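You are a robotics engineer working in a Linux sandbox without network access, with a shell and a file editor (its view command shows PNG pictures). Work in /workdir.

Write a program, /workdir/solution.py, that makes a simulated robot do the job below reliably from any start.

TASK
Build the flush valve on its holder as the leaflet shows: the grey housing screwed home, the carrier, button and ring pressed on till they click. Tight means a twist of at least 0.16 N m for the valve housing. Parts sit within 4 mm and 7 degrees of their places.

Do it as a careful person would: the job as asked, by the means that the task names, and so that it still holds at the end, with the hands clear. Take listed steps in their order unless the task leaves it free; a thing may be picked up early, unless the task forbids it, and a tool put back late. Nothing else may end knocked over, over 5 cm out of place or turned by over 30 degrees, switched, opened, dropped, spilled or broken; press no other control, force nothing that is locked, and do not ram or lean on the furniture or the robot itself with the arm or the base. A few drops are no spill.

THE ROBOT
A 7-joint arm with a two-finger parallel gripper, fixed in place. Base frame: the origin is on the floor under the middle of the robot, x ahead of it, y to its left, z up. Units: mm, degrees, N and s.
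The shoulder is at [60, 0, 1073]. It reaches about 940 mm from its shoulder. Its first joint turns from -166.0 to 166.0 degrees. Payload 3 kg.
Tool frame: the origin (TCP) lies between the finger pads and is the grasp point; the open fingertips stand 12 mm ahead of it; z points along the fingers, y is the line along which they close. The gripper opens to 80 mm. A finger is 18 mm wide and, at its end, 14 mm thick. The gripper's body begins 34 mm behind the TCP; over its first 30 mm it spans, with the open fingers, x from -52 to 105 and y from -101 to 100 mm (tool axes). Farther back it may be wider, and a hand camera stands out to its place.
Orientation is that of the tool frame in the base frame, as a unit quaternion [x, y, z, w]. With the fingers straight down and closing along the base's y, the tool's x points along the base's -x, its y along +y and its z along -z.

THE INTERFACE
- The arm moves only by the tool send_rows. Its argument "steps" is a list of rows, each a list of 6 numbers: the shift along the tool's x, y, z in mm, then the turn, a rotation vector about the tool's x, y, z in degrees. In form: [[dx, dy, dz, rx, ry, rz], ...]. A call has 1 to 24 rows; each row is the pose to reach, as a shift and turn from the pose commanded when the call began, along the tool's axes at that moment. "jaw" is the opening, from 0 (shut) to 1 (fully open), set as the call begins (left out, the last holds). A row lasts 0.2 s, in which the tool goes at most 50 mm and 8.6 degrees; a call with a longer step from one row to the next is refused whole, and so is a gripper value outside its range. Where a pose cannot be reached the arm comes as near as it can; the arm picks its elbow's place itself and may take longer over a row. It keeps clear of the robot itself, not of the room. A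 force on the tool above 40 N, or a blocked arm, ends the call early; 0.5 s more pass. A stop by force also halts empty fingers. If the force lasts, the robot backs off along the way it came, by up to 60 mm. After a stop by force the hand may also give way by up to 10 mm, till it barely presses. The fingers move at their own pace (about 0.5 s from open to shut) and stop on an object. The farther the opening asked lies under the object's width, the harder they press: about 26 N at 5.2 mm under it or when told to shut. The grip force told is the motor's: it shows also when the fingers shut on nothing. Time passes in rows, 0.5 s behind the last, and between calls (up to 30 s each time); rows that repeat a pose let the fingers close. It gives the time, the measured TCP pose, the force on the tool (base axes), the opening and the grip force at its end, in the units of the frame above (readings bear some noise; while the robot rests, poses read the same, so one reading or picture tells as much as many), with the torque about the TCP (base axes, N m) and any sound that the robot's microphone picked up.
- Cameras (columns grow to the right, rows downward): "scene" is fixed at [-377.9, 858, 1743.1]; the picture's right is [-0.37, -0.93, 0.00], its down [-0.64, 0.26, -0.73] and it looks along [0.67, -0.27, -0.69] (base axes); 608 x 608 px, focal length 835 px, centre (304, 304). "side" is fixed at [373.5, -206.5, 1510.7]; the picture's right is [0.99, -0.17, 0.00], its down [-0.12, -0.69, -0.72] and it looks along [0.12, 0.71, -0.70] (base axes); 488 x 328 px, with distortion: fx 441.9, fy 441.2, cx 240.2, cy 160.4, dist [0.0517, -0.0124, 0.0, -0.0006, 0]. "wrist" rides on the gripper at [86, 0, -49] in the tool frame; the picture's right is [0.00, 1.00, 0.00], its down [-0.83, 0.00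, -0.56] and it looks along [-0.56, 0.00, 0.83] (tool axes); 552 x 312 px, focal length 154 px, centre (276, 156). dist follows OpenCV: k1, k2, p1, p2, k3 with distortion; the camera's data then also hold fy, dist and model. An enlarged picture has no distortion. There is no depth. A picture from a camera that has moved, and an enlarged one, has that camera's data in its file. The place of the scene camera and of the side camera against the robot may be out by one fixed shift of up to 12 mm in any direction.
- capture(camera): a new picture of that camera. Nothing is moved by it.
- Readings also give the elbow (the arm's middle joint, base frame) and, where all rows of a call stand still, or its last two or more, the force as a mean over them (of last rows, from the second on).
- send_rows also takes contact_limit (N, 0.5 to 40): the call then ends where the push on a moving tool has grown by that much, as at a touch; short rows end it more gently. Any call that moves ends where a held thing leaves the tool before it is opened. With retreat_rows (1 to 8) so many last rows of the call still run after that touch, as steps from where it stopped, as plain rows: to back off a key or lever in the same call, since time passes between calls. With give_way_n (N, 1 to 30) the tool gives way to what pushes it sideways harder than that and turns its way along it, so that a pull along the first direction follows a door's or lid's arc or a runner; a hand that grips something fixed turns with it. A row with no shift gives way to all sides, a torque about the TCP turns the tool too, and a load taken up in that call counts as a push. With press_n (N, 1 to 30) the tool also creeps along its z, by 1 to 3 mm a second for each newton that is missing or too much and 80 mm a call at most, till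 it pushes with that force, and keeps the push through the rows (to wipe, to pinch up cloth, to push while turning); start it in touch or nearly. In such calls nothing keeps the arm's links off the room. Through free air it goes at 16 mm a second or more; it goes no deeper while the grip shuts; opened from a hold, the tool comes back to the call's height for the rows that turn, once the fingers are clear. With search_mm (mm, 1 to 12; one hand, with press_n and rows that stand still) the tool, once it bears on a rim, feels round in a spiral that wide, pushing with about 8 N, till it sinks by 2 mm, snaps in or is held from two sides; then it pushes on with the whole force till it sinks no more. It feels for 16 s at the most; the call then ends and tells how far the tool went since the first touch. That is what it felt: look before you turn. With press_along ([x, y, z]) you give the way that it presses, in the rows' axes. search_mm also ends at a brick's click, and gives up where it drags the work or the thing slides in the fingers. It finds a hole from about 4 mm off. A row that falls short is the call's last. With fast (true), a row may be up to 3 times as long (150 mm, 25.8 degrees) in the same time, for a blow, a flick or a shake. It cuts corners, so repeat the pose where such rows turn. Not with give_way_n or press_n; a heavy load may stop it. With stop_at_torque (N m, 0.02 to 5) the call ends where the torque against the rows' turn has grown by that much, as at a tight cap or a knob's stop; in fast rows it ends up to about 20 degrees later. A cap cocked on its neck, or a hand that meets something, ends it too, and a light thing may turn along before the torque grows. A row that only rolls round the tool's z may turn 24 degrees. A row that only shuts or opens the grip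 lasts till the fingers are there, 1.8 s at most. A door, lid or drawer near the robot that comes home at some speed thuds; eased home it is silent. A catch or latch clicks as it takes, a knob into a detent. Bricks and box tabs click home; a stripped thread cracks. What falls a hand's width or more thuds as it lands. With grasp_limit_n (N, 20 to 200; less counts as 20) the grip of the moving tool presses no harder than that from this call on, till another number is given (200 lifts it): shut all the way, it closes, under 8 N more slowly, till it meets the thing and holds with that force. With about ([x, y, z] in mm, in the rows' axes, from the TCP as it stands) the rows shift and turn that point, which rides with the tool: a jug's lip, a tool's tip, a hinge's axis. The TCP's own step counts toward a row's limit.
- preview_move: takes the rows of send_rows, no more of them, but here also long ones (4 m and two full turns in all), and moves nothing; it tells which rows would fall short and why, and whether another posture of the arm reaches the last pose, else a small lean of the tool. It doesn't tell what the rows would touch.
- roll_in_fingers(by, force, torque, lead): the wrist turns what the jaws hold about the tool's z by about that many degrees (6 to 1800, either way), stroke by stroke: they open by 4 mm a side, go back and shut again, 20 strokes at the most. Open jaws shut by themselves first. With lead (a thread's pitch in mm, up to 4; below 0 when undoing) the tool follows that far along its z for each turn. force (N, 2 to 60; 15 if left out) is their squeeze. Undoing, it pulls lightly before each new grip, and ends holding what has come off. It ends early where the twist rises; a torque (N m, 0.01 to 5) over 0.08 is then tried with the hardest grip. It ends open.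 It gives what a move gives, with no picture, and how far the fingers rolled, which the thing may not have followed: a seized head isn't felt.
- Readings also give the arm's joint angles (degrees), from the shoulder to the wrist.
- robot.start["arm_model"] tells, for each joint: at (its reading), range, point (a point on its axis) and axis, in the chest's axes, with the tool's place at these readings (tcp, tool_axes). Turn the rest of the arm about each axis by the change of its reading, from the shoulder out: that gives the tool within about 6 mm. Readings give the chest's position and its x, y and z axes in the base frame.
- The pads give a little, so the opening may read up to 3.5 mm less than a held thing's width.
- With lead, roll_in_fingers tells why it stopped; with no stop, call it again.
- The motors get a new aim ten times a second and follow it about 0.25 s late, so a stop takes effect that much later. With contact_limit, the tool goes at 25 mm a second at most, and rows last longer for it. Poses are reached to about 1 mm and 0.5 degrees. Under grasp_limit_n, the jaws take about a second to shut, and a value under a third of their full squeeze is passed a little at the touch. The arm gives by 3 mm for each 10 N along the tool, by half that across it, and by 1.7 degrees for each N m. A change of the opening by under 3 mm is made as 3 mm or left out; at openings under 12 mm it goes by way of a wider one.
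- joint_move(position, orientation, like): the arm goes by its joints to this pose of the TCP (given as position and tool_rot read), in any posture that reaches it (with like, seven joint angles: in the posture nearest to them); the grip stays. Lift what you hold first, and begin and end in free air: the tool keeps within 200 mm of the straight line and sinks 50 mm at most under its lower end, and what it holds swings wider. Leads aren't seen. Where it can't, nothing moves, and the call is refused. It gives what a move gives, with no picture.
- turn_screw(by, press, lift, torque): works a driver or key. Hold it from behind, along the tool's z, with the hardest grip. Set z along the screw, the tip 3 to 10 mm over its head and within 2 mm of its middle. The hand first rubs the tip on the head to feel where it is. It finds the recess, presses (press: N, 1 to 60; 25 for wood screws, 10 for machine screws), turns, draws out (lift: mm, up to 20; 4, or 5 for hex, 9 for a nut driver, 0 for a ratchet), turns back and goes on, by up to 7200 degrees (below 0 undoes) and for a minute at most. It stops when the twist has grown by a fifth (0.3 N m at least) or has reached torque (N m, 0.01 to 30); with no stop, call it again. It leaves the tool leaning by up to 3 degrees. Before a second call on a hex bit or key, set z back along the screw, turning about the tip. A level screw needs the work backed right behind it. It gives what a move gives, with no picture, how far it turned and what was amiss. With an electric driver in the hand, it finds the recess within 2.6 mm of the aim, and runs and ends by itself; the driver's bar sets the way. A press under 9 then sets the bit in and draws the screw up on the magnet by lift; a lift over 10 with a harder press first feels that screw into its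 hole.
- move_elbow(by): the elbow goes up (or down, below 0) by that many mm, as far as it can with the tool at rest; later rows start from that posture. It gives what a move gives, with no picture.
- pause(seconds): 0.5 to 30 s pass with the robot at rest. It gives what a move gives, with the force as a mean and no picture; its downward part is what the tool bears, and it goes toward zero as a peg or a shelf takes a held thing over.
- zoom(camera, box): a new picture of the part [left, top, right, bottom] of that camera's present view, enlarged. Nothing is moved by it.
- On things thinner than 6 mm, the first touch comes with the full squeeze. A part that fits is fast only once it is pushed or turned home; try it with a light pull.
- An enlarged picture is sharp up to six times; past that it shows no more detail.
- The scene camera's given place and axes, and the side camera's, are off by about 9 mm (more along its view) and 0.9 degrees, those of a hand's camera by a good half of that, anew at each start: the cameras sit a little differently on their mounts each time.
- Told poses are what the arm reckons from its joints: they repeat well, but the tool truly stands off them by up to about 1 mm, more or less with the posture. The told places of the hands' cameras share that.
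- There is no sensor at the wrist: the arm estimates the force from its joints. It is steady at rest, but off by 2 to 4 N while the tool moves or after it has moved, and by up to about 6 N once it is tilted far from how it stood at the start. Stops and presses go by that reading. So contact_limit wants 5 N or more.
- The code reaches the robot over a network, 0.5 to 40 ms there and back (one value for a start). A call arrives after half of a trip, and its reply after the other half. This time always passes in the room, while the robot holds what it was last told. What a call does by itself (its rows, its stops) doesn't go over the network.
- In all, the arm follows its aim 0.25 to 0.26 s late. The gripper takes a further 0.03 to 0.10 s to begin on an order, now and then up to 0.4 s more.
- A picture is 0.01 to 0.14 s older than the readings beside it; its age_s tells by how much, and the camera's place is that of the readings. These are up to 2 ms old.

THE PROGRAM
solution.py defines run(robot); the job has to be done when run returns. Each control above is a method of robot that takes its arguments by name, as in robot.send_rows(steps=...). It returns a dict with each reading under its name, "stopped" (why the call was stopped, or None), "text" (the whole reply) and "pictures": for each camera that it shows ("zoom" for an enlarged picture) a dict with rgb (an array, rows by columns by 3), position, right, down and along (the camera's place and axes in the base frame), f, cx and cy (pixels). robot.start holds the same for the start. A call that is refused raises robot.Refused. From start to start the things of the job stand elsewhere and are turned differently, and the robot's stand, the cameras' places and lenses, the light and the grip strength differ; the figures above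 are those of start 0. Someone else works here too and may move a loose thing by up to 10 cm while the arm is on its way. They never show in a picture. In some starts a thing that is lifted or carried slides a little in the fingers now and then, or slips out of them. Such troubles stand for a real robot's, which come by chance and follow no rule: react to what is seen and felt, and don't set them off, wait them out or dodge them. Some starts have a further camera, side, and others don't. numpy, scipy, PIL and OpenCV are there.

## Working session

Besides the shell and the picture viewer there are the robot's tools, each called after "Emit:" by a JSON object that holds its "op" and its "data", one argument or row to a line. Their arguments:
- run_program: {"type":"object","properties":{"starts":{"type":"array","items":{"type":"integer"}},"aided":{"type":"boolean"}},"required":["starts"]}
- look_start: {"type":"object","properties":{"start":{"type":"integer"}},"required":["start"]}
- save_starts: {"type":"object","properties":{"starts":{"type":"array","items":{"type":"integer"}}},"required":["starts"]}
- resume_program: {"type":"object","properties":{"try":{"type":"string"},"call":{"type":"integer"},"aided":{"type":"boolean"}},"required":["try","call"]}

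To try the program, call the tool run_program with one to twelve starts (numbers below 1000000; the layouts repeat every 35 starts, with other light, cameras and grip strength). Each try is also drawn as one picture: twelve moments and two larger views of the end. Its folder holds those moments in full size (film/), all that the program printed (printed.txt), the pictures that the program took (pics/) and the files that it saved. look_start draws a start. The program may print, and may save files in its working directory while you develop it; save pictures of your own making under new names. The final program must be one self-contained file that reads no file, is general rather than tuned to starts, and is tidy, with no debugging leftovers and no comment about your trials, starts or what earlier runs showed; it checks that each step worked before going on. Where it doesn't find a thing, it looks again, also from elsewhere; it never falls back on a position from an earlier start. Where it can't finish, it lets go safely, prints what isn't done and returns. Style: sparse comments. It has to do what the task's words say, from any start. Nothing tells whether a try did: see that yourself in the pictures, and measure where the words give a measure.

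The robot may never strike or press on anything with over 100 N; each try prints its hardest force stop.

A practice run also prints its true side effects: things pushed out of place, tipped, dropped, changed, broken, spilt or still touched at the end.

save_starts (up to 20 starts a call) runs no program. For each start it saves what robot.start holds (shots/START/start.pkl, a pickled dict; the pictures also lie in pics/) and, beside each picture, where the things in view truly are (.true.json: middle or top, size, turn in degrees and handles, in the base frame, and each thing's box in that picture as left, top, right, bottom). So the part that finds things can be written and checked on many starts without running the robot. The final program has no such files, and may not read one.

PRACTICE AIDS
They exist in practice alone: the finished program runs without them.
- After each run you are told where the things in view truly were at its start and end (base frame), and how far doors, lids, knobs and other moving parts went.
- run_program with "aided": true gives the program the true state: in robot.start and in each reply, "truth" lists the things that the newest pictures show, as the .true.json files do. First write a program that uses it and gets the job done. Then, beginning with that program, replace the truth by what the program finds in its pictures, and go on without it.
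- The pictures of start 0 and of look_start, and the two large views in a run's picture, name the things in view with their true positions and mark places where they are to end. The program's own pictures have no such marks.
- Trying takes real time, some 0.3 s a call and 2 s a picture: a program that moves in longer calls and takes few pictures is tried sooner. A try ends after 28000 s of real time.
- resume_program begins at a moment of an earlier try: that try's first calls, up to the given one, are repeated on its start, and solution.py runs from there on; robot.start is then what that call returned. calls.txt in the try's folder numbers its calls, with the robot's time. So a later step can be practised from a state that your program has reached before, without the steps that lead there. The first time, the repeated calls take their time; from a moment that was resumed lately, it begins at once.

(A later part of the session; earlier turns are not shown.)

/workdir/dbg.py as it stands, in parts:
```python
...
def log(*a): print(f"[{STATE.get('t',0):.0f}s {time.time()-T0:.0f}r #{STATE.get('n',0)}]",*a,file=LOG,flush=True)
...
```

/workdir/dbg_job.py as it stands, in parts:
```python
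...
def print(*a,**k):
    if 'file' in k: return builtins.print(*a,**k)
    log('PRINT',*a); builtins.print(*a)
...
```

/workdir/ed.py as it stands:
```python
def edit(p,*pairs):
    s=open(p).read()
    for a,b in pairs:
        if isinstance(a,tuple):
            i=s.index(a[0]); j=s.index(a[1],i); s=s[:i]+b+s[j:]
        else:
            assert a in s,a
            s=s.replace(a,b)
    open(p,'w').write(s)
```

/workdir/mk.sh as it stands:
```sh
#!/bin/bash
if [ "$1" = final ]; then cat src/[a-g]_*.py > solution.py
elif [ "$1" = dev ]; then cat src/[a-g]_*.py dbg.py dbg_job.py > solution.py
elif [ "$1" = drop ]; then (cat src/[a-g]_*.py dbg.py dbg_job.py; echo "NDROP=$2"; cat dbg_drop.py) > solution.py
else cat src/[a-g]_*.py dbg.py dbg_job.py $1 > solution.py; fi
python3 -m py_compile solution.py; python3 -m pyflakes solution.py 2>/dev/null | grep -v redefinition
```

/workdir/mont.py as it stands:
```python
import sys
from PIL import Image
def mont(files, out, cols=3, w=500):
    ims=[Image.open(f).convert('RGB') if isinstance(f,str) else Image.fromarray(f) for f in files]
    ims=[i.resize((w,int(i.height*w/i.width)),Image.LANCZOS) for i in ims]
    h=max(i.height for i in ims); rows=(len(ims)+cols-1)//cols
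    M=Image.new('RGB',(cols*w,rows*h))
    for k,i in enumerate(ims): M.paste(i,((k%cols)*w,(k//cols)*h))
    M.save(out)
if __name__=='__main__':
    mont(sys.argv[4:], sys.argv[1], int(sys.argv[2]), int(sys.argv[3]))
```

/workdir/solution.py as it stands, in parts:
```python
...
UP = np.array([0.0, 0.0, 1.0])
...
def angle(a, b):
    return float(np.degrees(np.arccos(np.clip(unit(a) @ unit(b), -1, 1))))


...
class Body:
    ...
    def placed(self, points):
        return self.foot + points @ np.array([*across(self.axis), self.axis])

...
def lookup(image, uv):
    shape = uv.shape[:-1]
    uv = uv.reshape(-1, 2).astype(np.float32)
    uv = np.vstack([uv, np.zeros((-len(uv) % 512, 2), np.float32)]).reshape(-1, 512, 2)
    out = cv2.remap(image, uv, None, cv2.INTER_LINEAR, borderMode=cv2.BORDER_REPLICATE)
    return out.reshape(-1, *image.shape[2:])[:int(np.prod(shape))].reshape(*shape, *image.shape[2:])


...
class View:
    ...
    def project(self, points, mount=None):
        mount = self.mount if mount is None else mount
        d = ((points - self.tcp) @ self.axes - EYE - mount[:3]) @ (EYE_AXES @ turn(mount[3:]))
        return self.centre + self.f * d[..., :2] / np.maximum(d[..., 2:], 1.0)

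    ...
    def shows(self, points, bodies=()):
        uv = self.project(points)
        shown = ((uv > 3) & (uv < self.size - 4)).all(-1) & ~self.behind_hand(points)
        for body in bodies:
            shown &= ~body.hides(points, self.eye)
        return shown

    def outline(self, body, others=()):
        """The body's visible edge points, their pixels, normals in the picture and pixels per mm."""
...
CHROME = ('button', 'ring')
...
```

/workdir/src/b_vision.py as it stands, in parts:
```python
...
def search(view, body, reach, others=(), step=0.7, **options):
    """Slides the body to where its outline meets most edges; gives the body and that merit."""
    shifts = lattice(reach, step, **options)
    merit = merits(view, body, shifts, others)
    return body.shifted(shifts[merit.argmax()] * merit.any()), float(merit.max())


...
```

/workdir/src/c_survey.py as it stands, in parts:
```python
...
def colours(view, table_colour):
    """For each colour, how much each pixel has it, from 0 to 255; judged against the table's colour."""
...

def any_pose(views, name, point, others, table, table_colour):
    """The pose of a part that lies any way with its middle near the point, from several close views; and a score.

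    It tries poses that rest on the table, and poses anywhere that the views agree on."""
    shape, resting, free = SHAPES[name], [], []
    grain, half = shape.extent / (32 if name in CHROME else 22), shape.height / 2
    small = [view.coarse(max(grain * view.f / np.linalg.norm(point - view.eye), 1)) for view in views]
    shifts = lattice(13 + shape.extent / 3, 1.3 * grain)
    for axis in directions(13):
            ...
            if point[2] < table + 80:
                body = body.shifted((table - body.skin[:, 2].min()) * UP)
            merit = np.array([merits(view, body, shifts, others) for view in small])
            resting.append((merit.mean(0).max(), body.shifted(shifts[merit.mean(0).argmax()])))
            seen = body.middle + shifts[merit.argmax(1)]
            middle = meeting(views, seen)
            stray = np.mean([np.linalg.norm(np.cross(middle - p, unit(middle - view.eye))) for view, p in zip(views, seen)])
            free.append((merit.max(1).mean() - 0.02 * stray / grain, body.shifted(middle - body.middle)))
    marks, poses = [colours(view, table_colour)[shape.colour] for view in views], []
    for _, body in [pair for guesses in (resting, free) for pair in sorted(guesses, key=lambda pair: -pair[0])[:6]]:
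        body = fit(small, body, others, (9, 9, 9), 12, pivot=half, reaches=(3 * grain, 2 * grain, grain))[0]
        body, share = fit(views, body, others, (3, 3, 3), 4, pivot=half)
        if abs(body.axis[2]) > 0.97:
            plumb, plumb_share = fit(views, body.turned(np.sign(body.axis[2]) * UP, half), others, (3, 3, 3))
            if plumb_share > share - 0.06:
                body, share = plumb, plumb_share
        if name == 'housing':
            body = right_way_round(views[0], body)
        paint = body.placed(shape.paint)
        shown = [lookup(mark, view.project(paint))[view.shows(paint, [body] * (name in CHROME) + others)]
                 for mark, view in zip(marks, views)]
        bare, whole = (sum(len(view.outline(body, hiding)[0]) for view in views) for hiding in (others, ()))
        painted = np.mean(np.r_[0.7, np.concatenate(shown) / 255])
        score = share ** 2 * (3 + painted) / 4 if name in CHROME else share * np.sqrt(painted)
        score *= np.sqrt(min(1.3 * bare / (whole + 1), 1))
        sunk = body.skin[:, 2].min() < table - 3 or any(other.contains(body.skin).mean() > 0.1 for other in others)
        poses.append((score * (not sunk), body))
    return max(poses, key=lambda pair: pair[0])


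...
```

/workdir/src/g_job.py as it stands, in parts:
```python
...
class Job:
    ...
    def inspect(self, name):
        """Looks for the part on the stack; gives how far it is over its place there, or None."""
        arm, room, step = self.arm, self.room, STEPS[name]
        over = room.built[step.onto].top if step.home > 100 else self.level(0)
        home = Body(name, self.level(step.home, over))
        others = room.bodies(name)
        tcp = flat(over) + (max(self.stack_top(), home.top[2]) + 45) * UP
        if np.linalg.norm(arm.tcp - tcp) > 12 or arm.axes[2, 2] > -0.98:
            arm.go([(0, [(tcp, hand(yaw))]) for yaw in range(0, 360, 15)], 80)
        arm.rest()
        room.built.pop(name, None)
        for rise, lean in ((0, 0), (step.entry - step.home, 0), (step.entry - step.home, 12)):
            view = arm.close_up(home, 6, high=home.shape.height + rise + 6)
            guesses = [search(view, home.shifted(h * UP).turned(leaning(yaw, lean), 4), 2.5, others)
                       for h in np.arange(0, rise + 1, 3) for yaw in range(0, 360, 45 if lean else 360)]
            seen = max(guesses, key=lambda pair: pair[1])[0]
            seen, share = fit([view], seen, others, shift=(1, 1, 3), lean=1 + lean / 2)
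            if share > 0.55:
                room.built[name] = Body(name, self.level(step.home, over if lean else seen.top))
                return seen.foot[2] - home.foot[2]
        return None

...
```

View /workdir/runs/045_start187/film.png

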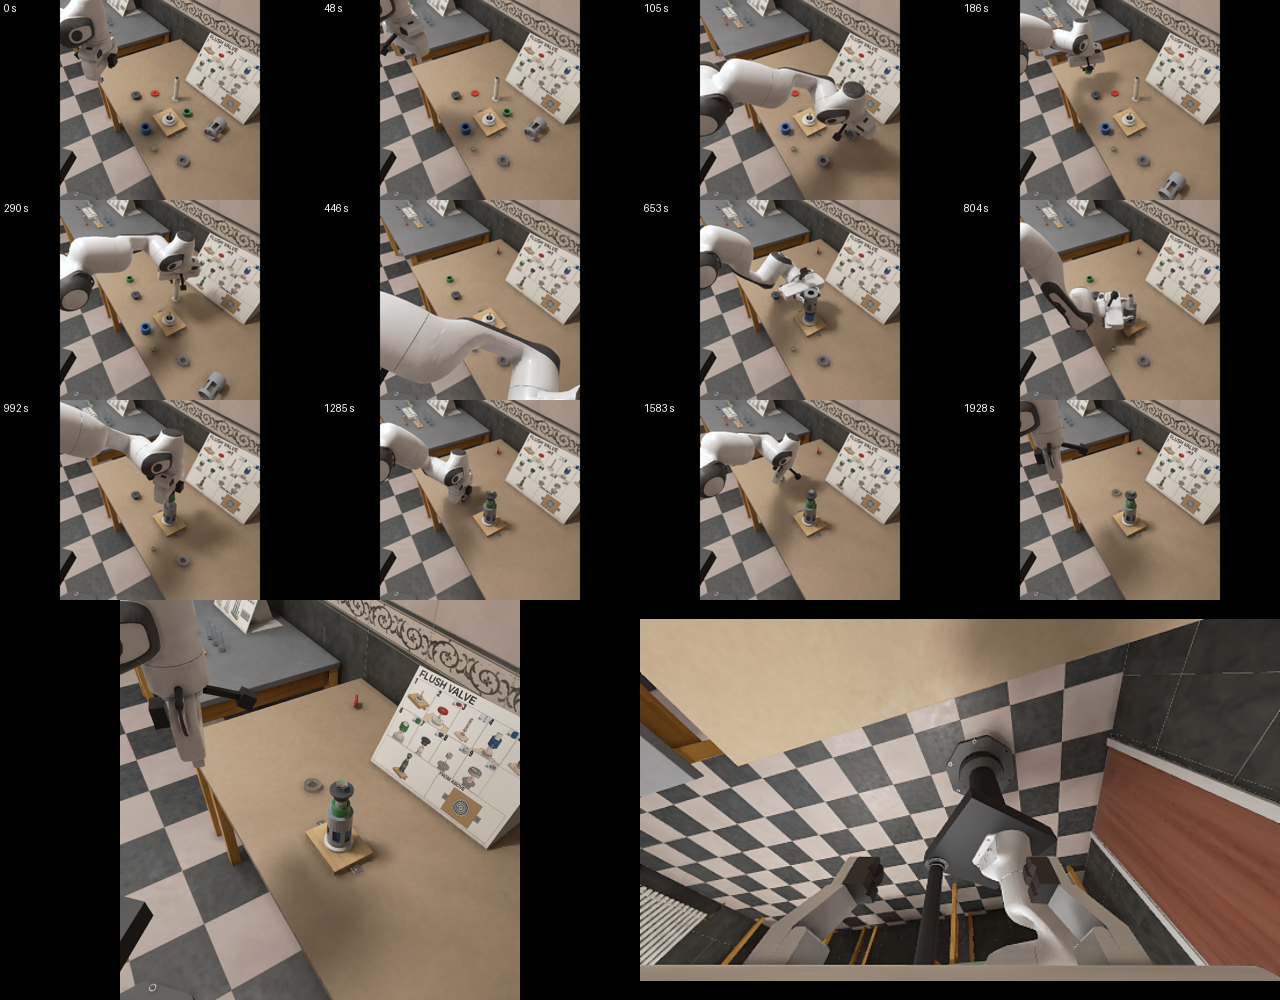

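```bash
cd /workdir; cut -c1-230 runs/045_start187/log.txt | grep -v 'housing_height' | head -150; cat showv.py
```

```text
[49s 57r #56] search_table [] {'housing': ([766.0, 478.0, 769.0], [0.5, 0.9, 0.0])}
[90s 77r #84] explore mount [-0.65  4.02 -2.03  0.22 -0.09  0.02] base [545.03 474.16 758.43] {'blue': [449.0, 398.0], 'green': [621.0, 552.0], 'seal': [422.0, 657.0], 'housing': [766.0, 478.0], 'pipe': [545.0, 647.0], 'carrier': 
[107s 98r #92] sight housing [767.25 479.46 769.43] moved [1.1  1.03 0.  ] 0.86
[112s 101r #96] sight housing [767.8  479.26 769.43] moved [ 0.55 -0.2   0.  ] 0.92
[120s 108r #104] check_load housing [10.34 -0.01 -3.07] [-55.51  -0.22  14.19] 1.0 w 57.9
[120s 108r #104] grasp housing direct False w 57.9 ff 42.3 tilt 15 [ 34.3  64.7  -4.   58.6  14.6  44.8 -36.6]
[128s 120r #110] check_load housing [10.48  0.25 -2.85] [-55.72  -1.12  13.33] 1.0 w 57.9
[148s 143r #125] lower 775.6:1 775.7:2 774.6:-0 773.6:-0 772.2:1 771.5:2 771.0:4 770.6:4 770.5:4 770.0:5 770.0:7 770.0:4 drift [1.1 0.4] F [-0.13  0.2   4.46]
[151s 145r #127] search_table [] {'housing': ([771.0, 201.0, 769.0], [0.5, 0.9, 0.0])}
[151s 145r #127] set_down [744.7 156.  815.4]
[162s 154r #135] sight green [620.3  550.91 753.43] moved [-1.14 -1.43  0.  ] 1.0
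[167s 157r #139] sight green [620.5  551.17 753.43] moved [0.2  0.26 0.  ] 1.0
[176s 163r #147] check_load green [ 0.9  -0.   26.86] [ -1.15  -0.1  -57.29] 0.98 w 40.6
[176s 163r #147] grasp green direct True w 40.6 ff 42.6 tilt 0 [ 45.3  65.7  -1.4  53.2   1.5  61.1 -30.9]
[186s 172r #153] check_load green [ 0.45 -0.09 27.01] [  0.3    0.06 -57.3 ] 1.0 w 40.6
[206s 186r #170] lower 747.1:0 746.1:-1 745.2:0 744.1:-0 743.4:0 742.2:1 741.2:2 740.7:3 740.7:4 740.7:6 740.7:5 drift [-0.2  0.4] F [-1.15 -0.43  4.62]
[209s 188r #172] search_table [] {'housing': ([771.0, 201.0, 769.0], [0.5, 0.9, 0.0])}
[209s 188r #172] set_down [244.6 725.8 816.8]
[223s 196r #182] sight seal [421.08 655.75 744.43] moved [-1.18 -1.24  0.  ] 1.0
[227s 198r #186] sight seal [421.59 655.72 744.43] moved [ 0.51 -0.02  0.  ] 1.0
[235s 203r #195] check_load seal [ 0.32  0.04 13.08] [ -0.85  -0.32 -57.29] 0.89 w 42.9
[235s 203r #195] grasp seal direct True w 42.9 ff 41.3 tilt 0 [60.8 57.   0.5 71.7 -0.5 51.4 60. ]
[239s 206r #197]    ! send_rows [519.7, 527.1, 915.2] [53.0, 36.0, -5.0, 90.0, 3.4, 54.2, 68.8] stopped in row 9: the held thing left the tool; the commanded pose is now the measured one {'heard': 'thud'}
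[239s 206r #197] PRINT seal: the seal slipped out of the fingers
[248s 211r #208] inspect seal -0.06253698012255882 0.71 [ 0.  0. 24.]
[248s 211r #208] search_table [] {'housing': ([771.0, 201.0, 769.0], [0.5, 0.9, 0.0])}
[250s 213r #212] inspect seal -0.25761036469032206 0.7 [ 0.  0. 24.]
[271s 220r #226] lower 794.0:2 792.9:3 790.7:1 789.6:0 787.2:1 786.5:3 drift [ 0.2 -0.7] F [-1.43  1.05  2.75]
[273s 221r #227] press ('seal', np.float64(-0.25761036469032206), 29) -3.93 0
[286s 228r #238] sight pipe [543.87 646.43 815.43] moved [-0.72 -0.3   0.  ] 0.96
[291s 230r #242] sight pipe [544.31 646.26 815.43] moved [ 0.43 -0.18  0.  ] 0.94
[299s 235r #251] check_load pipe [ 29.6    0.43 128.76] [-12.87  -0.19 -55.84] 0.94 w 25.9
[299s 235r #251] grasp pipe direct False w 25.9 ff 41.9 tilt 12 [ 49.8  58.    2.4  53.3   9.8  63.3 -66.1]
[303s 238r #255] check_load pipe [ 29.82   0.47 128.84] [-12.89  -0.21 -55.83] 0.9 w 25.9
[324s 253r #272] lower 747.2:0 747.2:0 745.4:0 744.5:1 743.4:2 742.4:1 741.5:0 741.5:2 741.5:4 741.4:6 741.5:3 drift [-0.2  0. ] F [-2.03 -0.78  2.67]
[326s 254r #274] search_table [] {'housing': ([771.0, 201.0, 769.0], [0.5, 0.9, 0.0])}
[326s 254r #274] set_down [445.3 625.3 921.3]
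[331s 257r #281] sight pipe [438.98 637.33 815.43] moved [-0.71  1.94  0.  ] 0.97
[336s 259r #285] sight pipe [438.93 637.61 815.43] moved [-0.05  0.28  0.  ] 0.97
[344s 264r #294] check_load pipe [  1.23   0.11 131.39] [ -0.61  -0.08 -57.3 ] 0.96 w 25.9
[344s 264r #294] grasp pipe direct True w 25.9 ff 42.1 tilt 0 [ 61.3  44.6  -2.9  75.6   2.5  60.  -61.1]
[350s 269r #299] check_load pipe [  0.98   0.24 130.91] [  0.18  -0.07 -57.3 ] 0.96 w 25.9
[354s 273r #304] PRINT overflow pipe: the seal cannot be made out on the holder
[358s 277r #310] check_load pipe [  1.28   0.32 130.74] [  0.08  -0.17 -57.3 ] 0.96 w 25.9
[362s 280r #315] PRINT overflow pipe: the seal cannot be made out on the holder
[373s 289r #324] check_load pipe [  1.03   0.49 130.69] [ -0.17  -0.25 -57.3 ] 0.98 w 25.9
[392s 302r #338] lower 747.4:-1 746.4:-1 745.4:0 744.3:-1 743.2:0 742.0:0 742.1:0 741.2:1 741.2:3 741.2:5 741.2:2 drift [0.8 0.2] F [ 0.57 -0.12  2.21]
[394s 303r #340] search_table [] {'housing': ([771.0, 201.0, 769.0], [0.5, 0.9, 0.0])}
[394s 303r #340] set_down [109.9 740.5 920.6]
[399s 306r #347] sight pipe [110.38 741.12 815.43] moved [-0.13  0.6   0.  ] 1.0
[404s 309r #351] sight pipe [110.29 741.2  815.43] moved [-0.09  0.08  0.  ] 0.97
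[412s 314r #360] check_load pipe [  0.58  -0.78 132.53] [ -0.33   0.28 -57.3 ] 0.96 w 25.6
[412s 314r #360] grasp pipe direct True w 25.6 ff 42.1 tilt 1 [ 86.9  44.5  -1.3  75.5   1.5  59.9 -15.9]
[423s 322r #367] check_load pipe [  0.8   -0.64 131.99] [  0.1    0.17 -57.3 ] 0.92 w 25.3
[424s 323r #369] PRINT overflow pipe: the seal cannot be made out on the holder
[428s 327r #375] check_load pipe [  0.98  -0.41 131.65] [  0.4    0.03 -57.3 ] 0.93 w 25.3
[432s 330r #380] PRINT overflow pipe: the seal cannot be made out on the holder
[442s 339r #388] check_load pipe [  0.76  -0.19 131.47] [  0.59  -0.11 -57.3 ] 0.96 w 25.3
[446s 341r #389]    ! send_rows [803.1, 21.8, 903.5] [7.7, 46.0, -8.3, 74.8, 6.3, 59.9, -41.0] stopped in row 13: the held thing left the tool; the commanded pose is now the measured one {}
[446s 341r #389] PRINT overflow pipe: the overflow pipe slipped out of the fingers
[479s 367r #421] locate pipe [801.05  21.45 815.43] True (3, 0.84, array([801.48,  20.95, 815.27]), array([ 0., -0.,  1.]))
[479s 367r #421] search_table [] {'housing': ([771.0, 201.0, 769.0], [0.5, 0.9, 0.0])}
[493s 373r #429] sight pipe [801.15  21.33 815.27] moved [-0.33  0.38  0.  ] 0.99
[498s 375r #433] sight pipe [800.99  21.77 815.27] moved [-0.17  0.45  0.  ] 0.92
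[505s 380r #442] check_load pipe [  0.18   0.01 132.85] [  0.08  -0.05 -57.3 ] 0.97 w 25.9
[505s 380r #442] grasp pipe direct True w 25.9 ff 42.6 tilt 0 [  -3.8   44.6    7.7   75.9   -6.4   59.9 -117. ]
[517s 389r #450] check_load pipe [  0.42   0.22 132.78] [ -0.06  -0.11 -57.3 ] 0.99 w 25.9
[520s 392r #455] aim seal [ 3.82  0.8  32.  ] 0.5
[544s 409r #473] lower 796.5:0 795.1:0 793.6:1 792.0:1 791.9:4 791.8:6 791.6:8 791.3:11 790.9:13 790.5:14 789.1:15 787.3:15 786.1:16 784.1:15 783.7:7 drift [-1.2  0.4] F [-6.15 -1.89  6.77]
[550s 411r #478] inspect pipe -3.308599962931112 0.73 [-0.52 -0.18 32.  ]
[558s 416r #486] sight blue [447.72 397.47 760.43] moved [-0.8  -0.13  0.  ] 0.92
[562s 418r #490] sight blue [447.62 397.49 760.43] moved [-0.1   0.02  0.  ] 0.97
[571s 423r #499] check_load blue [ 0.37 -0.18 41.52] [ -0.84   0.23 -57.29] 1.0 w 45.4
[571s 423r #499] grasp blue direct True w 45.4 ff 41.9 tilt 0 [  41.3   25.1    4.1  125.8   -3.7   29.4 -132.6]
[577s 427r #503] check_load blue [ 0.22 -0.14 41.62] [ -0.82   0.21 -57.29] 1.0 w 45.4
[580s 430r #508] aim pipe [  3.61  -0.22 182.  ] 0.66
[596s 443r #518] lower 872.7:-0 871.6:-1 870.5:-0 867.5:0 drift [-0.1  0.1] F [0.63 1.42 0.09]
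[602s 446r #523] inspect blue -6.362622102865771 0.94 [ 1.4   0.93 36.  ]
[612s 452r #532] sight housing [770.09 200.94 768.99] moved [-0.97  0.37  0.  ] 0.83
[618s 455r #536] sight housing [770.61 200.46 768.99] moved [ 0.52 -0.48  0.  ] 0.71
[626s 460r #545] check_load housing [-75.95  -1.37  -1.56] [57.29  1.11 -0.23] 1.0 w 57.9
[626s 460r #545] grasp housing direct True w 57.9 ff 42.0 tilt 14 [   3.8   54.7   19.5   79.2  -38.6   43.7 -200.8]
[638s 469r #551] check_load housing [-75.92  -1.19  -1.09] [57.29  0.97 -0.53] 0.96 w 57.9
[699s 514r #600] lower 849.3:0 848.0:0 845.9:1 844.8:0 842.7:1 841.7:1 840.2:1 838.9:1 837.3:2 835.6:2 834.2:1 832.7:1 831.6:1 830.0:1 828.6:1 826.8:1 825.4:2 823.9:2 821.8:1 820.2:0 819.2:1 817.6:1 816.2:1 814.8:1 813.3:1 811.8:1
[718s 535r #617] lower 793.4:1 792.4:1 790.8:0 788.8:0 787.9:-0 786.5:-0 784.7:0 783.2:1 781.8:0 780.4:-0 778.5:2 778.0:2 775.8:1 774.5:3 774.5:6 774.5:4 drift [0.6 0.4] F [2.66 2.82 4.26]
[908s 670r #742]    ! send_rows [542.2, 474.0, 848.2] [70.3, 45.8, -13.2, 108.8, -112.0, 70.2, -20.1] stopped in row 7: the torque grew by the amount asked; the commanded pose is now the measured one {}
[920s 678r #754]    ! send_rows [543.6, 473.6, 849.1] [70.3, 43.2, -16.0, 114.4, -129.3, 66.2, -10.5] stopped in row 3: the torque grew by the amount asked; the commanded pose is now the measured one {}
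[941s 690r #769] sight green [245.03 726.07 753.43] moved [ 0.09 -0.    0.  ] 1.0
[946s 692r #773] sight green [245.4  726.09 753.43] moved [0.36 0.01 0.  ] 1.0
[953s 697r #780] check_load green [ 0.56  0.11 27.05] [ -1.42  -0.74 -57.28] 0.99 w 40.6
[953s 697r #780] grasp green direct True w 40.6 ff 41.9 tilt 0 [74.5 55.3  1.7 72.7 -1.8 51.7 45.5]
[962s 705r #786] check_load green [ 0.7   0.07 26.97] [ -1.64  -0.38 -57.28] 1.0 w 40.6
[965s 708r #791] aim pipe [ -4.63   1.36 182.  ] 0.73
[972s 715r #797]    ! send_rows [539.9, 476.6, 957.1] [45.6, 28.4, -0.5, 95.9, -1.8, 55.2, 61.1] stopped in row 11: the force on the tool changed by as much as was asked; the commanded pose now lies on the row's line, as far al {}
[1012s 781r #832] lower 929.6:-0 927.5:1 926.7:1 925.3:1 923.2:1 922.1:0 920.1:0 919.3:1 917.3:1 916.6:2 914.9:1 913.0:1 912.8:2 912.1:5 911.9:6 911.1:9 909.2:7 908.6:8 906.8:8 905.8:8 904.5:8 901.3:7 899.7:6 897.9:6 896.4:5 895.0
[1019s 786r #837] inspect green 0.5498985299992682 0.99 [ -0.08   0.24 112.  ]
[1024s 789r #842] sight carrier [327.35 602.24 757.23] moved [ 0.05 -0.55  0.  ] 0.98
[1029s 792r #846] sight carrier [327.38 602.06 757.23] moved [ 0.03 -0.18  0.  ] 0.97
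[1037s 798r #855] check_load carrier [ 0.09 -0.14 37.09] [ -0.06   0.16 -57.3 ] 0.99 w 9.0
[1037s 798r #855] grasp carrier direct True w 9.0 ff 42.0 tilt 0 [ 57.4  39.1   9.4 101.7  -9.7  39.6  51.1]
[1044s 805r #860] check_load carrier [ 0.27 -0.23 37.  ] [ -0.22   0.35 -57.3 ] 0.88 w 9.0
[1045s 806r #862] aim pipe [ -3.09   2.29 182.  ] 0.85
[1070s 845r #884] lower 942.8:-0 941.3:-0 940.1:-0 938.4:-0 937.2:0 934.8:1 933.8:1 932.6:1 932.1:5 932.1:7 932.1:9 932.2:11 932.2:13 932.2:16 932.2:17 932.1:20 931.8:23 931.8:24 931.8:27 931.8:13 drift [0.2 0.6] F [-1.56 -0.6  12
[1075s 849r #889] inspect carrier 0.9084976396703723 0.59 [ -4.73   1.63 166.  ]
[1097s 875r #907]    ! send_rows [543.8, 475.0, 954.1] [45.0, 29.0, -0.5, 95.4, -0.1, 55.3, 74.5]  {'heard': 'snap'}
[1098s 878r #908] lower 953.3:4 952.8:5 951.9:7 948.8:4 948.8:4 948.6:6 947.8:9 947.4:10 946.9:11 946.3:13 945.9:14 942.1:11 941.4:5 drift [0.5 0.3] F [2.38 0.87 4.8 ]
[1100s 880r #909] press ('carrier', np.float64(0.9084976396703723), 29) -5.33 1
[1107s 884r #914] sight button [511.46 310.6  749.13] moved [-0.49 -0.01 -0.  ] 0.99
[1111s 887r #918] sight button [511.62 310.26 749.13] moved [ 0.16 -0.33 -0.  ] 0.99
[1119s 892r #927] check_load button [-0.25 -0.1  15.06] [  0.48   0.26 -57.3 ] 1.0 w 22.1
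[1119s 892r #927] grasp button direct True w 22.1 ff 42.0 tilt 0 [ 37.3  27.8  -2.5 126.9   3.1  25.1  72.7]
[1125s 899r #931] check_load button [-0.26 -0.02 15.05] [  0.56  -0.   -57.3 ] 0.98 w 22.1
[1128s 902r #936] aim carrier [ -4.76   4.37 199.6 ] 0.57
[1159s 958r #964] lower 960.2:-2 959.1:0 957.2:1 956.3:0 953.8:0 952.9:-1 950.8:0 950.7:2 950.7:4 950.6:7 950.6:10 950.4:13 950.4:14 950.4:16 950.3:19 950.1:21 948.1:22 947.1:23 946.4:24 944.8:24 944.2:24 943.8:26 943.0:12 drift [
[1165s 963r #969] inspect button -2.8662308655167408 0.96 [ -2.58   1.39 189.  ]
[1179s 969r #981] lower 966.2:0 965.1:-0 962.6:-0 961.7:0 960.2:0 drift [0.2 0.4] F [-0.24 -0.17  0.2 ]
[1180s 969r #982] press ('button', np.float64(-2.8662308655167408), 29) -4.63 1
[1181s 970r #984] inspect button -2.8577339556114794 0.97 [ -2.29   1.16 189.  ]
[1192s 975r #991] lower 965.7:1 963.3:1 962.4:1 961.2:0 drift [-0.2  0.9] F [-0.02  1.2   0.26]
[1193s 975r #992] press ('button', np.float64(-2.8577339556114794), 31) -3.63 1
[1194s 976r #994] inspect button -2.9876795274541337 0.95 [ -2.29   1.31 189.  ]
[1207s 982r #1004] lower 965.7:1 963.5:2 962.3:2 961.3:2 drift [-0.6  0.7] F [0.74 0.58 1.57]
[1208s 982r #1005] press ('button', np.float64(-2.9876795274541337), 33) -3.53 1
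[1214s 986r #1010] sight ring [646.63 288.82 746.93] moved [-0.42 -0.17  0.  ] 1.0
[1219s 988r #1014] sight ring [646.65 288.75 746.93] moved [ 0.01 -0.06  0.  ] 0.99
[1228s 994r #1023] check_load ring [-0.24  0.02 15.02] [ -0.48  -0.18 -57.3 ] 1.0 w 48.6
[1228s 994r #1023] grasp ring direct True w 48.6 ff 41.7 tilt 0 [ 31.9  40.8  -5.9 102.3   5.7  37.1  72.2]
[1234s 1001r #1027] check_load ring [-0.22 -0.01 15.01] [ -0.48  -0.18 -57.3 ] 1.0 w 48.6
[1236s 1003r #1031] PRINT ring: the carrier cannot be made out on the holder
[1241s 1007r #1037] check_load ring [-0.2  -0.01 15.  ] [ -0.5   -0.18 -57.3 ] 1.0 w 48.6
[1242s 1009r #1040] PRINT ring: the carrier cannot be made out on the holder
[1251s 1017r #1047] check_load ring [-0.09  0.   14.93] [ -0.54  -0.16 -57.3 ] 1.0 w 48.6
[1270s 1033r #1062] lower 748.4:0 747.0:0 746.0:-1 745.0:-0 743.8:-1 743.1:-1 741.9:0 740.8:-0 740.6:2 740.5:5 740.5:6 740.6:2 drift [0.1 0.2] F [1.52 0.77 2.36]
[1273s 1034r #1064] search_table [] {}
[1273s 1034r #1064] set_down [364.4 605.4 804.4]
[1276s 1037r #1068] sight ring [365.35 605.5  746.93] moved [ 0.23 -0.05  0.  ] 0.99
[1281s 1039r #1072] sight ring [365.41 605.56 746.93] moved [0.06 0.05 0.  ] 1.0
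[1288s 1045r #1079] check_load ring [-0.2   0.04 14.95] [ -0.09  -0.48 -57.3 ] 1.0 w 47.7
[1288s 1045r #1079] grasp ring direct True w 47.7 ff 41.9 tilt 0 [59.4 44.3  4.3 95.2 -4.8 41.  78.1]
[1289s 1047r #1080]    ! send_rows [353.5, 580.0, 871.3] [58.6, 31.9, 5.1, 104.2, -4.0, 44.1, 77.8] stopped in row 4: the held thing left the tool; the commanded pose is now the measured one {}
[1289s 1047r #1080] PRINT ring: the ring slipped out of the fingers
[1325s 1082r #1113] locate ring [339.22 597.83 746.93] True (3, 0.94, array([339.57, 597.74, 747.1 ]), array([-0., -0.,  1.]))
[1325s 1082r #1113] search_table [] {}
[1342s 1089r #1118] sight ring [339.56 597.64 747.1 ] moved [-0.01 -0.09  0.  ] 0.98
[1347s 1091r #1122] sight ring [339.53 597.53 747.1 ] moved [-0.03 -0.11  0.  ] 1.0
[1353s 1097r #1129] check_load ring [ 0.45 -0.04 14.89] [ -0.41   0.08 -57.3 ] 1.0 w 47.7
[1353s 1097r #1129] grasp ring direct True w 47.7 ff 41.7 tilt 0 [  57.8   41.8    7.6  100.5   -7.8   38.4 -130.4]
[1360s 1104r #1133] check_load ring [ 0.3  -0.05 14.98] [ -0.4    0.12 -57.3 ] 1.0 w 47.7
[1363s 1107r #1138] PRINT ring: the carrier cannot be made out on the holder
[1372s 1117r #1145] check_load ring [ 0.37 -0.04 14.94] [ -0.38   0.11 -57.3 ] 1.0 w 47.7
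import pickle,sys
from mont import mont
o=pickle.load(open(sys.argv[1]+'/views.pkl','rb'))
if len(sys.argv)>2: o=[v for v in o if any(k in v['tag'] for k in sys.argv[2:])]
print([v['tag'] for v in o])
mont([v['rgb'] for v in o],'v/a.png',4 if len(o)>6 else 3,480 if len(o)>6 else 552)
```

```bash
cd /workdir; python3 - <<'E'
import glob,re,collections,numpy as np
I=collections.defaultdict(list);P=collections.defaultdict(list);A=collections.defaultdict(list)
for f in sorted(glob.glob('runs/0[2-4]*/log.txt')):
    if int(f[5:8])<26 or '045_start187' in f: continue
    for l in open(f):
        m=re.search(r'\] inspect (\w+) (\S+) (\S+)',l)
        if m: I[m[1]].append((None if m[2]=='None' else float(m[2]),float(m[3]),f[5:-8]))
        m=re.search(r"\] press \('(\w+)'.*\) (\S+) \d+$",l.strip())
        if m: P[m[1]].append((float(m[2]),f[5:-8]))
        m=re.search(r"\] aim (\w+) \[(.*)\] (\S+)$",l.strip())
        if m: A[m[1]].append((np.hypot(*map(float,m[2].split()[:2])),float(m[3]),f[5:-8]))
for k,v in I.items():
    h=np.array([x[0] for x in v if x[0] is not None]); s=np.array([x[1] for x in v if x[0] is not None])
    print(k,len(h),'high',np.percentile(h,[0,2,50,98,100]).round(1),'share',np.percentile(s,[0,2,10,50]).round(2),'None:',sorted(x[1] for x in v if x[0] is None),[x for x in v if x[0] is not None and x[1]<0.75])
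for k,v in P.items(): print('press',k,len(v),np.percentile([x[0] for x in v],[0,5,50,95,100]).round(1),sorted(v)[:2])
for k,v in A.items(): print('aim',k,len(v),np.percentile([x[0] for x in v],[50,95,100]).round(1),np.percentile([x[1] for x in v],[0,2,50]).round(2))
E
```

```text
seal 55 high [-0.6 -0.4  0.1  1.3 19.6] share [0.87 0.89 0.93 0.98] None: [] []
pipe 55 high [-1.6 -1.4 -0.5  0.1  0.2] share [0.92 0.93 0.96 0.99] None: [] []
blue 55 high [-1.4 -1.2 -0.1  0.6  0.6] share [0.88 0.88 0.93 0.98] None: [] []
green 54 high [-0.8 -0.4  0.1  0.4  0.4] share [0.87 0.91 0.93 0.98] None: [] []
carrier 53 high [-0.3 -0.3  0.2  0.9  3.1] share [0.72 0.87 0.92 0.95] None: [0.2, 0.2, 0.23, 0.23, 0.23, 0.23, 0.26, 0.27, 0.28, 0.28, 0.29, 0.3, 0.33, 0.35, 0.38, 0.44] [(3.082264256493886, 0.72, '031_start89')]
button 52 high [0.  0.  0.4 1.2 1.2] share [0.91 0.93 0.93 0.98] None: [0.37, 0.39, 0.4, 0.41, 0.42, 0.42, 0.45, 0.47, 0.48, 0.49, 0.5, 0.5, 0.52] []
ring 52 high [0.7 0.7 1.2 1.4 1.5] share [0.93 0.94 0.95 0.97] None: [] []
press seal 55 [-1.1 -0.7 -0.2  0.2  0.6] [(-1.07, '029_start17'), (-0.9, '029_start19')]
press carrier 1 [1.2 1.2 1.2 1.2 1.2] [(1.16, '031_start89')]
aim base 55 [0.2 0.4 0.6] [0.85 0.88 0.95]
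aim seal 55 [0.9 2.1 2.1] [0.74 0.75 0.88]
aim pipe 162 [0.4 0.8 1.1] [0.93 0.95 1.  ]
aim carrier 104 [0.3 0.7 0.9] [0.73 0.79 0.97]
```

```bash
cd /workdir; python3 - <<'E'
from ed import edit
edit('src/c_survey.py',
("def any_pose(views,",'''def painted(views, body, others, table_colour):
    """How far the body has its colour where the views show its paint."""
    paint, hiding = body.placed(body.shape.paint), [body] * (body.name in CHROME) + others
    shown = [lookup(colours(view, table_colour)[body.shape.colour], view.project(paint))[view.shows(paint, hiding)]
             for view in views]
    return np.mean(np.r_[0.7, np.concatenate(shown) / 255])


def any_pose(views,'''),
("    marks, poses = [colours(view, table_colour)[shape.colour] for view in views], []\n","    poses = []\n"),
(("        paint = body.placed(shape.paint)\n        shown","        score *= np.sqrt(min(1.3"),'''        bare, whole = (sum(len(view.outline(body, hiding)[0]) for view in views) for hiding in (others, ()))
        paint = painted(views, body, others, table_colour)
        score = share ** 2 * (3 + paint) / 4 if name in CHROME else share * np.sqrt(paint)
'''))
edit('src/g_job.py',
("            if share > 0.55:\n","            paint = painted([view], seen, others, self.lookout.colour)\n            if share > 0.55 and paint > -1:\n"))
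E
cat > probe_neg.py <<'E'

_painted=painted
def painted(views,body,*a):
    r=_painted(views,body,*a)
    if sys._getframe(1).f_code.co_name=='inspect': log('PAINT',STATE.get('neg','pos'),body.name,'share',STATE['share'],'paint %.2f'%r,'z %.1f'%body.foot[2],'lean %.0f'%angle(body.axis,UP))
    return r
_add=Job.add
def add(self,name):
    if name not in self.room.built and self.arm.load is None and name not in STATE.setdefault('seen',[]):
        STATE['seen'].append(name); STATE['neg']='neg'
        own=self.room.loose.pop(name,None)
        if own is not None: self.room.fixed.append(own.skin)
        try: self.inspect(name)
        finally:
            STATE['neg']='pos'; self.room.built.pop(name,None)
            if own is not None: self.room.loose[name]=own; self.room.fixed.pop()
    return _add(self,name)
Job.add=add
E
./mk.sh probe_neg.py; tail -3 solution.py
```

```text
            if own is not None: self.room.loose[name]=own; self.room.fixed.pop()
    return _add(self,name)
Job.add=add
```

Emit:
{"op": "run_program", "data": {
  "starts": [187,179,181,183,184,186,188,189],
  "aided": true
}}

```text
start 187: the program ran to its end; ended at 1238 s after 1045 calls; force stops 0; side effects: none; picture: runs/046_start187/film.png
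truly, at the start (base frame, mm): valve seal middle [421.0, 655.0, 744.0], turned 140.0 degrees; overflow pipe middle [544.0, 646.0, 815.0], turned -143.0 degrees; large float middle [447.0, 397.0, 760.0], turned -97.0 degrees; small float middle [620.0, 551.0, 753.0], turned -66.0 degrees; valve housing middle [766.0, 478.0, 769.0], turned 149.0 degrees; button carrier middle [326.0, 601.0, 757.0], turned -167.0 degrees; half flush button middle [511.0, 310.0, 749.0], turned -1.0 degrees; full flush ring middle [646.0, 289.0, 746.0], turned -59.0 degrees
truly, at the end (base frame, mm): valve seal middle [545.0, 474.0, 786.0], turned 140.0 degrees; overflow pipe middle [544.0, 474.0, 865.0], turned -141.0 degrees; large float middle [544.0, 474.0, 814.0], turned -74.0 degrees; small float middle [544.0, 474.0, 883.0], turned -36.0 degrees; valve housing middle [544.0, 474.0, 820.0], turned 67.0 degrees; button carrier middle [544.0, 474.0, 941.0], turned 172.0 degrees; half flush button middle [544.0, 474.0, 956.0], turned 4.0 degrees; full flush ring middle [544.0, 474.0, 954.0], turned -25.0 degrees
overflow pipe: the overflow pipe slipped out of the fingers
large float: the large float slipped out of the fingers
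The flush valve is built.

start 179: the program ran to its end; ended at 1069 s after 922 calls; force stops 0; side effects: none; picture: runs/046_start179/film.png
truly, at the start (base frame, mm): valve seal middle [306.0, 707.0, 744.0], turned 142.0 degrees; overflow pipe middle [216.0, 651.0, 815.0], turned 82.0 degrees; large float middle [153.0, 837.0, 760.0], turned 168.0 degrees; small float middle [440.0, 588.0, 753.0], turned 91.0 degrees; valve housing middle [410.0, 267.0, 769.0], turned -5.0 degrees; button carrier middle [31.0, 707.0, 757.0], turned -15.0 degrees; half flush button middle [272.0, 397.0, 749.0], turned -159.0 degrees; full flush ring middle [464.0, 434.0, 746.0], turned 144.0 degrees
truly, at the end (base frame, mm): valve seal middle [297.0, 510.0, 786.0], turned 133.0 degrees; overflow pipe middle [297.0, 509.0, 865.0], turned 81.0 degrees; large float middle [297.0, 509.0, 814.0], turned -117.0 degrees; small float middle [297.0, 509.0, 883.0], turned 74.0 degrees; valve housing middle [297.0, 509.0, 820.0], turned -150.0 degrees; button carrier middle [297.0, 509.0, 941.0], turned -61.0 degrees; half flush button middle [297.0, 509.0, 956.0], turned 169.0 degrees; full flush ring middle [297.0, 509.0, 954.0], turned 143.0 degrees
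large float: the large float is not where it was
The flush valve is built.

start 181: the program ran to its end; ended at 1227 s after 1035 calls; force stops 0; side effects: none; picture: runs/046_start181/film.png
truly, at the start (base frame, mm): valve seal middle [280.0, 683.0, 744.0], turned 110.0 degrees; overflow pipe middle [334.0, 791.0, 815.0], turned -18.0 degrees; large float middle [244.0, 441.0, 760.0], turned 113.0 degrees; small float middle [635.0, 419.0, 753.0], turned -42.0 degrees; valve housing middle [511.0, 401.0, 769.0], turned 35.0 degrees; button carrier middle [201.0, 784.0, 757.0], turned -109.0 degrees; half flush button middle [539.0, 517.0, 749.0], turned 10.0 degrees; full flush ring middle [471.0, 308.0, 746.0], turned 166.0 degrees
truly, at the end (base frame, mm): valve seal middle [403.0, 474.0, 786.0], turned 119.0 degrees; overflow pipe middle [403.0, 474.0, 865.0], turned 50.0 degrees; large float middle [402.0, 473.0, 814.0], turned 110.0 degrees; small float middle [403.0, 474.0, 883.0], turned -44.0 degrees; valve housing middle [403.0, 474.0, 820.0], turned 91.0 degrees; button carrier middle [403.0, 474.0, 941.0], turned -113.0 degrees; half flush button middle [403.0, 474.0, 956.0], turned -18.0 degrees; full flush ring middle [403.0, 474.0, 954.0], turned 159.0 degrees
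carrier: the carrier slipped out of the fingers
carrier: the carrier slipped out of the fingers
button: it is not where it was
The flush valve is built.

start 183: the program ran to its end; ended at 894 s after 775 calls; force stops 0; side effects: none; picture: runs/046_start183/film.png
truly, at the start (base frame, mm): valve seal middle [351.0, 548.0, 744.0], turned -141.0 degrees; overflow pipe middle [672.0, 234.0, 815.0], turned 105.0 degrees; large float middle [520.0, 453.0, 760.0], turned -94.0 degrees; small float middle [641.0, 53.0, 753.0], turned -152.0 degrees; valve housing middle [823.0, 62.0, 769.0], turned 159.0 degrees; button carrier middle [433.0, 143.0, 757.0], turned -68.0 degrees; half flush button middle [730.0, 294.0, 749.0], turned -109.0 degrees; full flush ring middle [528.0, 82.0, 746.0], turned -100.0 degrees
truly, at the end (base frame, mm): valve seal middle [510.0, 226.0, 786.0], turned 149.0 degrees; overflow pipe middle [509.0, 226.0, 865.0], turned 114.0 degrees; large float middle [509.0, 226.0, 814.0], turned -120.0 degrees; small float middle [510.0, 226.0, 883.0], turned -157.0 degrees; valve housing middle [509.0, 226.0, 820.0], turned -121.0 degrees; button carrier middle [509.0, 226.0, 941.0], turned -88.0 degrees; half flush button middle [509.0, 226.0, 956.0], turned -88.0 degrees; full flush ring middle [509.0, 226.0, 954.0], turned -107.0 degrees
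The flush valve is built.

start 184: the program ran to its end; ended at 1072 s after 916 calls; force stops 0; side effects: none; picture: runs/046_start184/film.png
truly, at the start (base frame, mm): valve seal middle [114.0, 672.0, 744.0], turned -178.0 degrees; overflow pipe middle [252.0, 431.0, 815.0], turned 94.0 degrees; large float middle [335.0, 623.0, 760.0], turned -135.0 degrees; small float middle [126.0, 497.0, 753.0], turned 76.0 degrees; valve housing middle [366.0, 336.0, 769.0], turned -124.0 degrees; button carrier middle [129.0, 792.0, 757.0], turned -164.0 degrees; half flush button middle [435.0, 536.0, 749.0], turned 5.0 degrees; full flush ring middle [443.0, 155.0, 746.0], turned 61.0 degrees
truly, at the end (base frame, mm): valve seal middle [333.0, 474.0, 786.0], turned 128.0 degrees; overflow pipe middle [332.0, 474.0, 865.0], turned 86.0 degrees; large float middle [332.0, 475.0, 814.0], turned -155.0 degrees; small float middle [332.0, 474.0, 883.0], turned 44.0 degrees; valve housing middle [332.0, 474.0, 820.0], turned -126.0 degrees; button carrier middle [332.0, 474.0, 941.0], turned 91.0 degrees; half flush button middle [332.0, 474.0, 956.0], turned -15.0 degrees; full flush ring middle [332.0, 474.0, 954.0], turned 99.0 degrees
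large float: the large float is not where it was
large float: the large float slipped out of the fingers
The flush valve is built.

start 186: the program ran to its end; ended at 1025 s after 874 calls; force stops 0; side effects: none; picture: runs/046_start186/film.png
truly, at the start (base frame, mm): valve seal middle [176.0, 566.0, 744.0], turned 158.0 degrees; overflow pipe middle [250.0, 460.0, 815.0], turned -128.0 degrees; large float middle [390.0, 654.0, 760.0], turned -36.0 degrees; small float middle [656.0, 161.0, 753.0], turned -125.0 degrees; valve housing middle [621.0, 319.0, 769.0], turned -57.0 degrees; button carrier middle [524.0, 557.0, 757.0], turned -174.0 degrees; half flush button middle [345.0, 376.0, 749.0], turned 3.0 degrees; full flush ring middle [645.0, 474.0, 746.0], turned 142.0 degrees
truly, at the end (base frame, mm): valve seal middle [404.0, 474.0, 786.0], turned 123.0 degrees; overflow pipe middle [403.0, 474.0, 865.0], turned -120.0 degrees; large float middle [404.0, 473.0, 814.0], turned -26.0 degrees; small float middle [403.0, 474.0, 883.0], turned -108.0 degrees; valve housing middle [403.0, 474.0, 820.0], turned -115.0 degrees; button carrier middle [403.0, 474.0, 941.0], turned -178.0 degrees; half flush button middle [403.0, 474.0, 956.0], turned -20.0 degrees; full flush ring middle [403.0, 474.0, 954.0], turned 118.0 degrees
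carrier: it is not where it was
The flush valve is built.

start 188: the program ran to its end; ended at 960 s after 828 calls; force stops 1, the hardest at 40 N; side effects: none; picture: runs/046_start188/film.png
truly, at the start (base frame, mm): valve seal middle [149.0, 587.0, 744.0], turned -5.0 degrees; overflow pipe middle [131.0, 756.0, 815.0], turned -22.0 degrees; large float middle [230.0, 680.0, 760.0], turned 110.0 degrees; small float middle [338.0, 336.0, 753.0], turned -54.0 degrees; valve housing middle [620.0, 441.0, 769.0], turned -28.0 degrees; button carrier middle [368.0, 696.0, 757.0], turned 75.0 degrees; half flush button middle [467.0, 636.0, 749.0], turned 166.0 degrees; full flush ring middle [539.0, 264.0, 746.0], turned -9.0 degrees
truly, at the end (base frame, mm): valve seal middle [333.0, 545.0, 786.0], turned -43.0 degrees; overflow pipe middle [332.0, 544.0, 865.0], turned -16.0 degrees; large float middle [332.0, 544.0, 814.0], turned 74.0 degrees; small float middle [332.0, 545.0, 883.0], turned -16.0 degrees; valve housing middle [332.0, 544.0, 820.0], turned -102.0 degrees; button carrier middle [332.0, 544.0, 941.0], turned 54.0 degrees; half flush button middle [332.0, 544.0, 956.0], turned 133.0 degrees; full flush ring middle [332.0, 544.0, 954.0], turned 22.0 degrees
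The flush valve is built.

start 189: the program ran to its end; ended at 1031 s after 877 calls; force stops 0; side effects: none; picture: runs/046_start189/film.png
truly, at the start (base frame, mm): valve seal middle [232.0, 558.0, 744.0], turned -19.0 degrees; overflow pipe middle [473.0, 343.0, 815.0], turned 46.0 degrees; large float middle [273.0, 474.0, 760.0], turned 145.0 degrees; small float middle [546.0, 130.0, 753.0], turned -17.0 degrees; valve housing middle [709.0, 368.0, 769.0], turned 114.0 degrees; button carrier middle [373.0, 633.0, 757.0], turned 52.0 degrees; half flush button middle [573.0, 297.0, 749.0], turned 71.0 degrees; full flush ring middle [450.0, 251.0, 746.0], turned 61.0 degrees
truly, at the end (base frame, mm): valve seal middle [403.0, 474.0, 786.0], turned -46.0 degrees; overflow pipe middle [403.0, 474.0, 865.0], turned 50.0 degrees; large float middle [404.0, 474.0, 814.0], turned 112.0 degrees; small float middle [402.0, 474.0, 883.0], turned 24.0 degrees; valve housing middle [403.0, 474.0, 820.0], turned 89.0 degrees; button carrier middle [403.0, 474.0, 941.0], turned 18.0 degrees; half flush button middle [403.0, 474.0, 956.0], turned 89.0 degrees; full flush ring middle [403.0, 474.0, 954.0], turned 81.0 degrees
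small float: the small float slipped out of the fingers
small float: the small float slipped out of the fingers
The flush valve is built.
```

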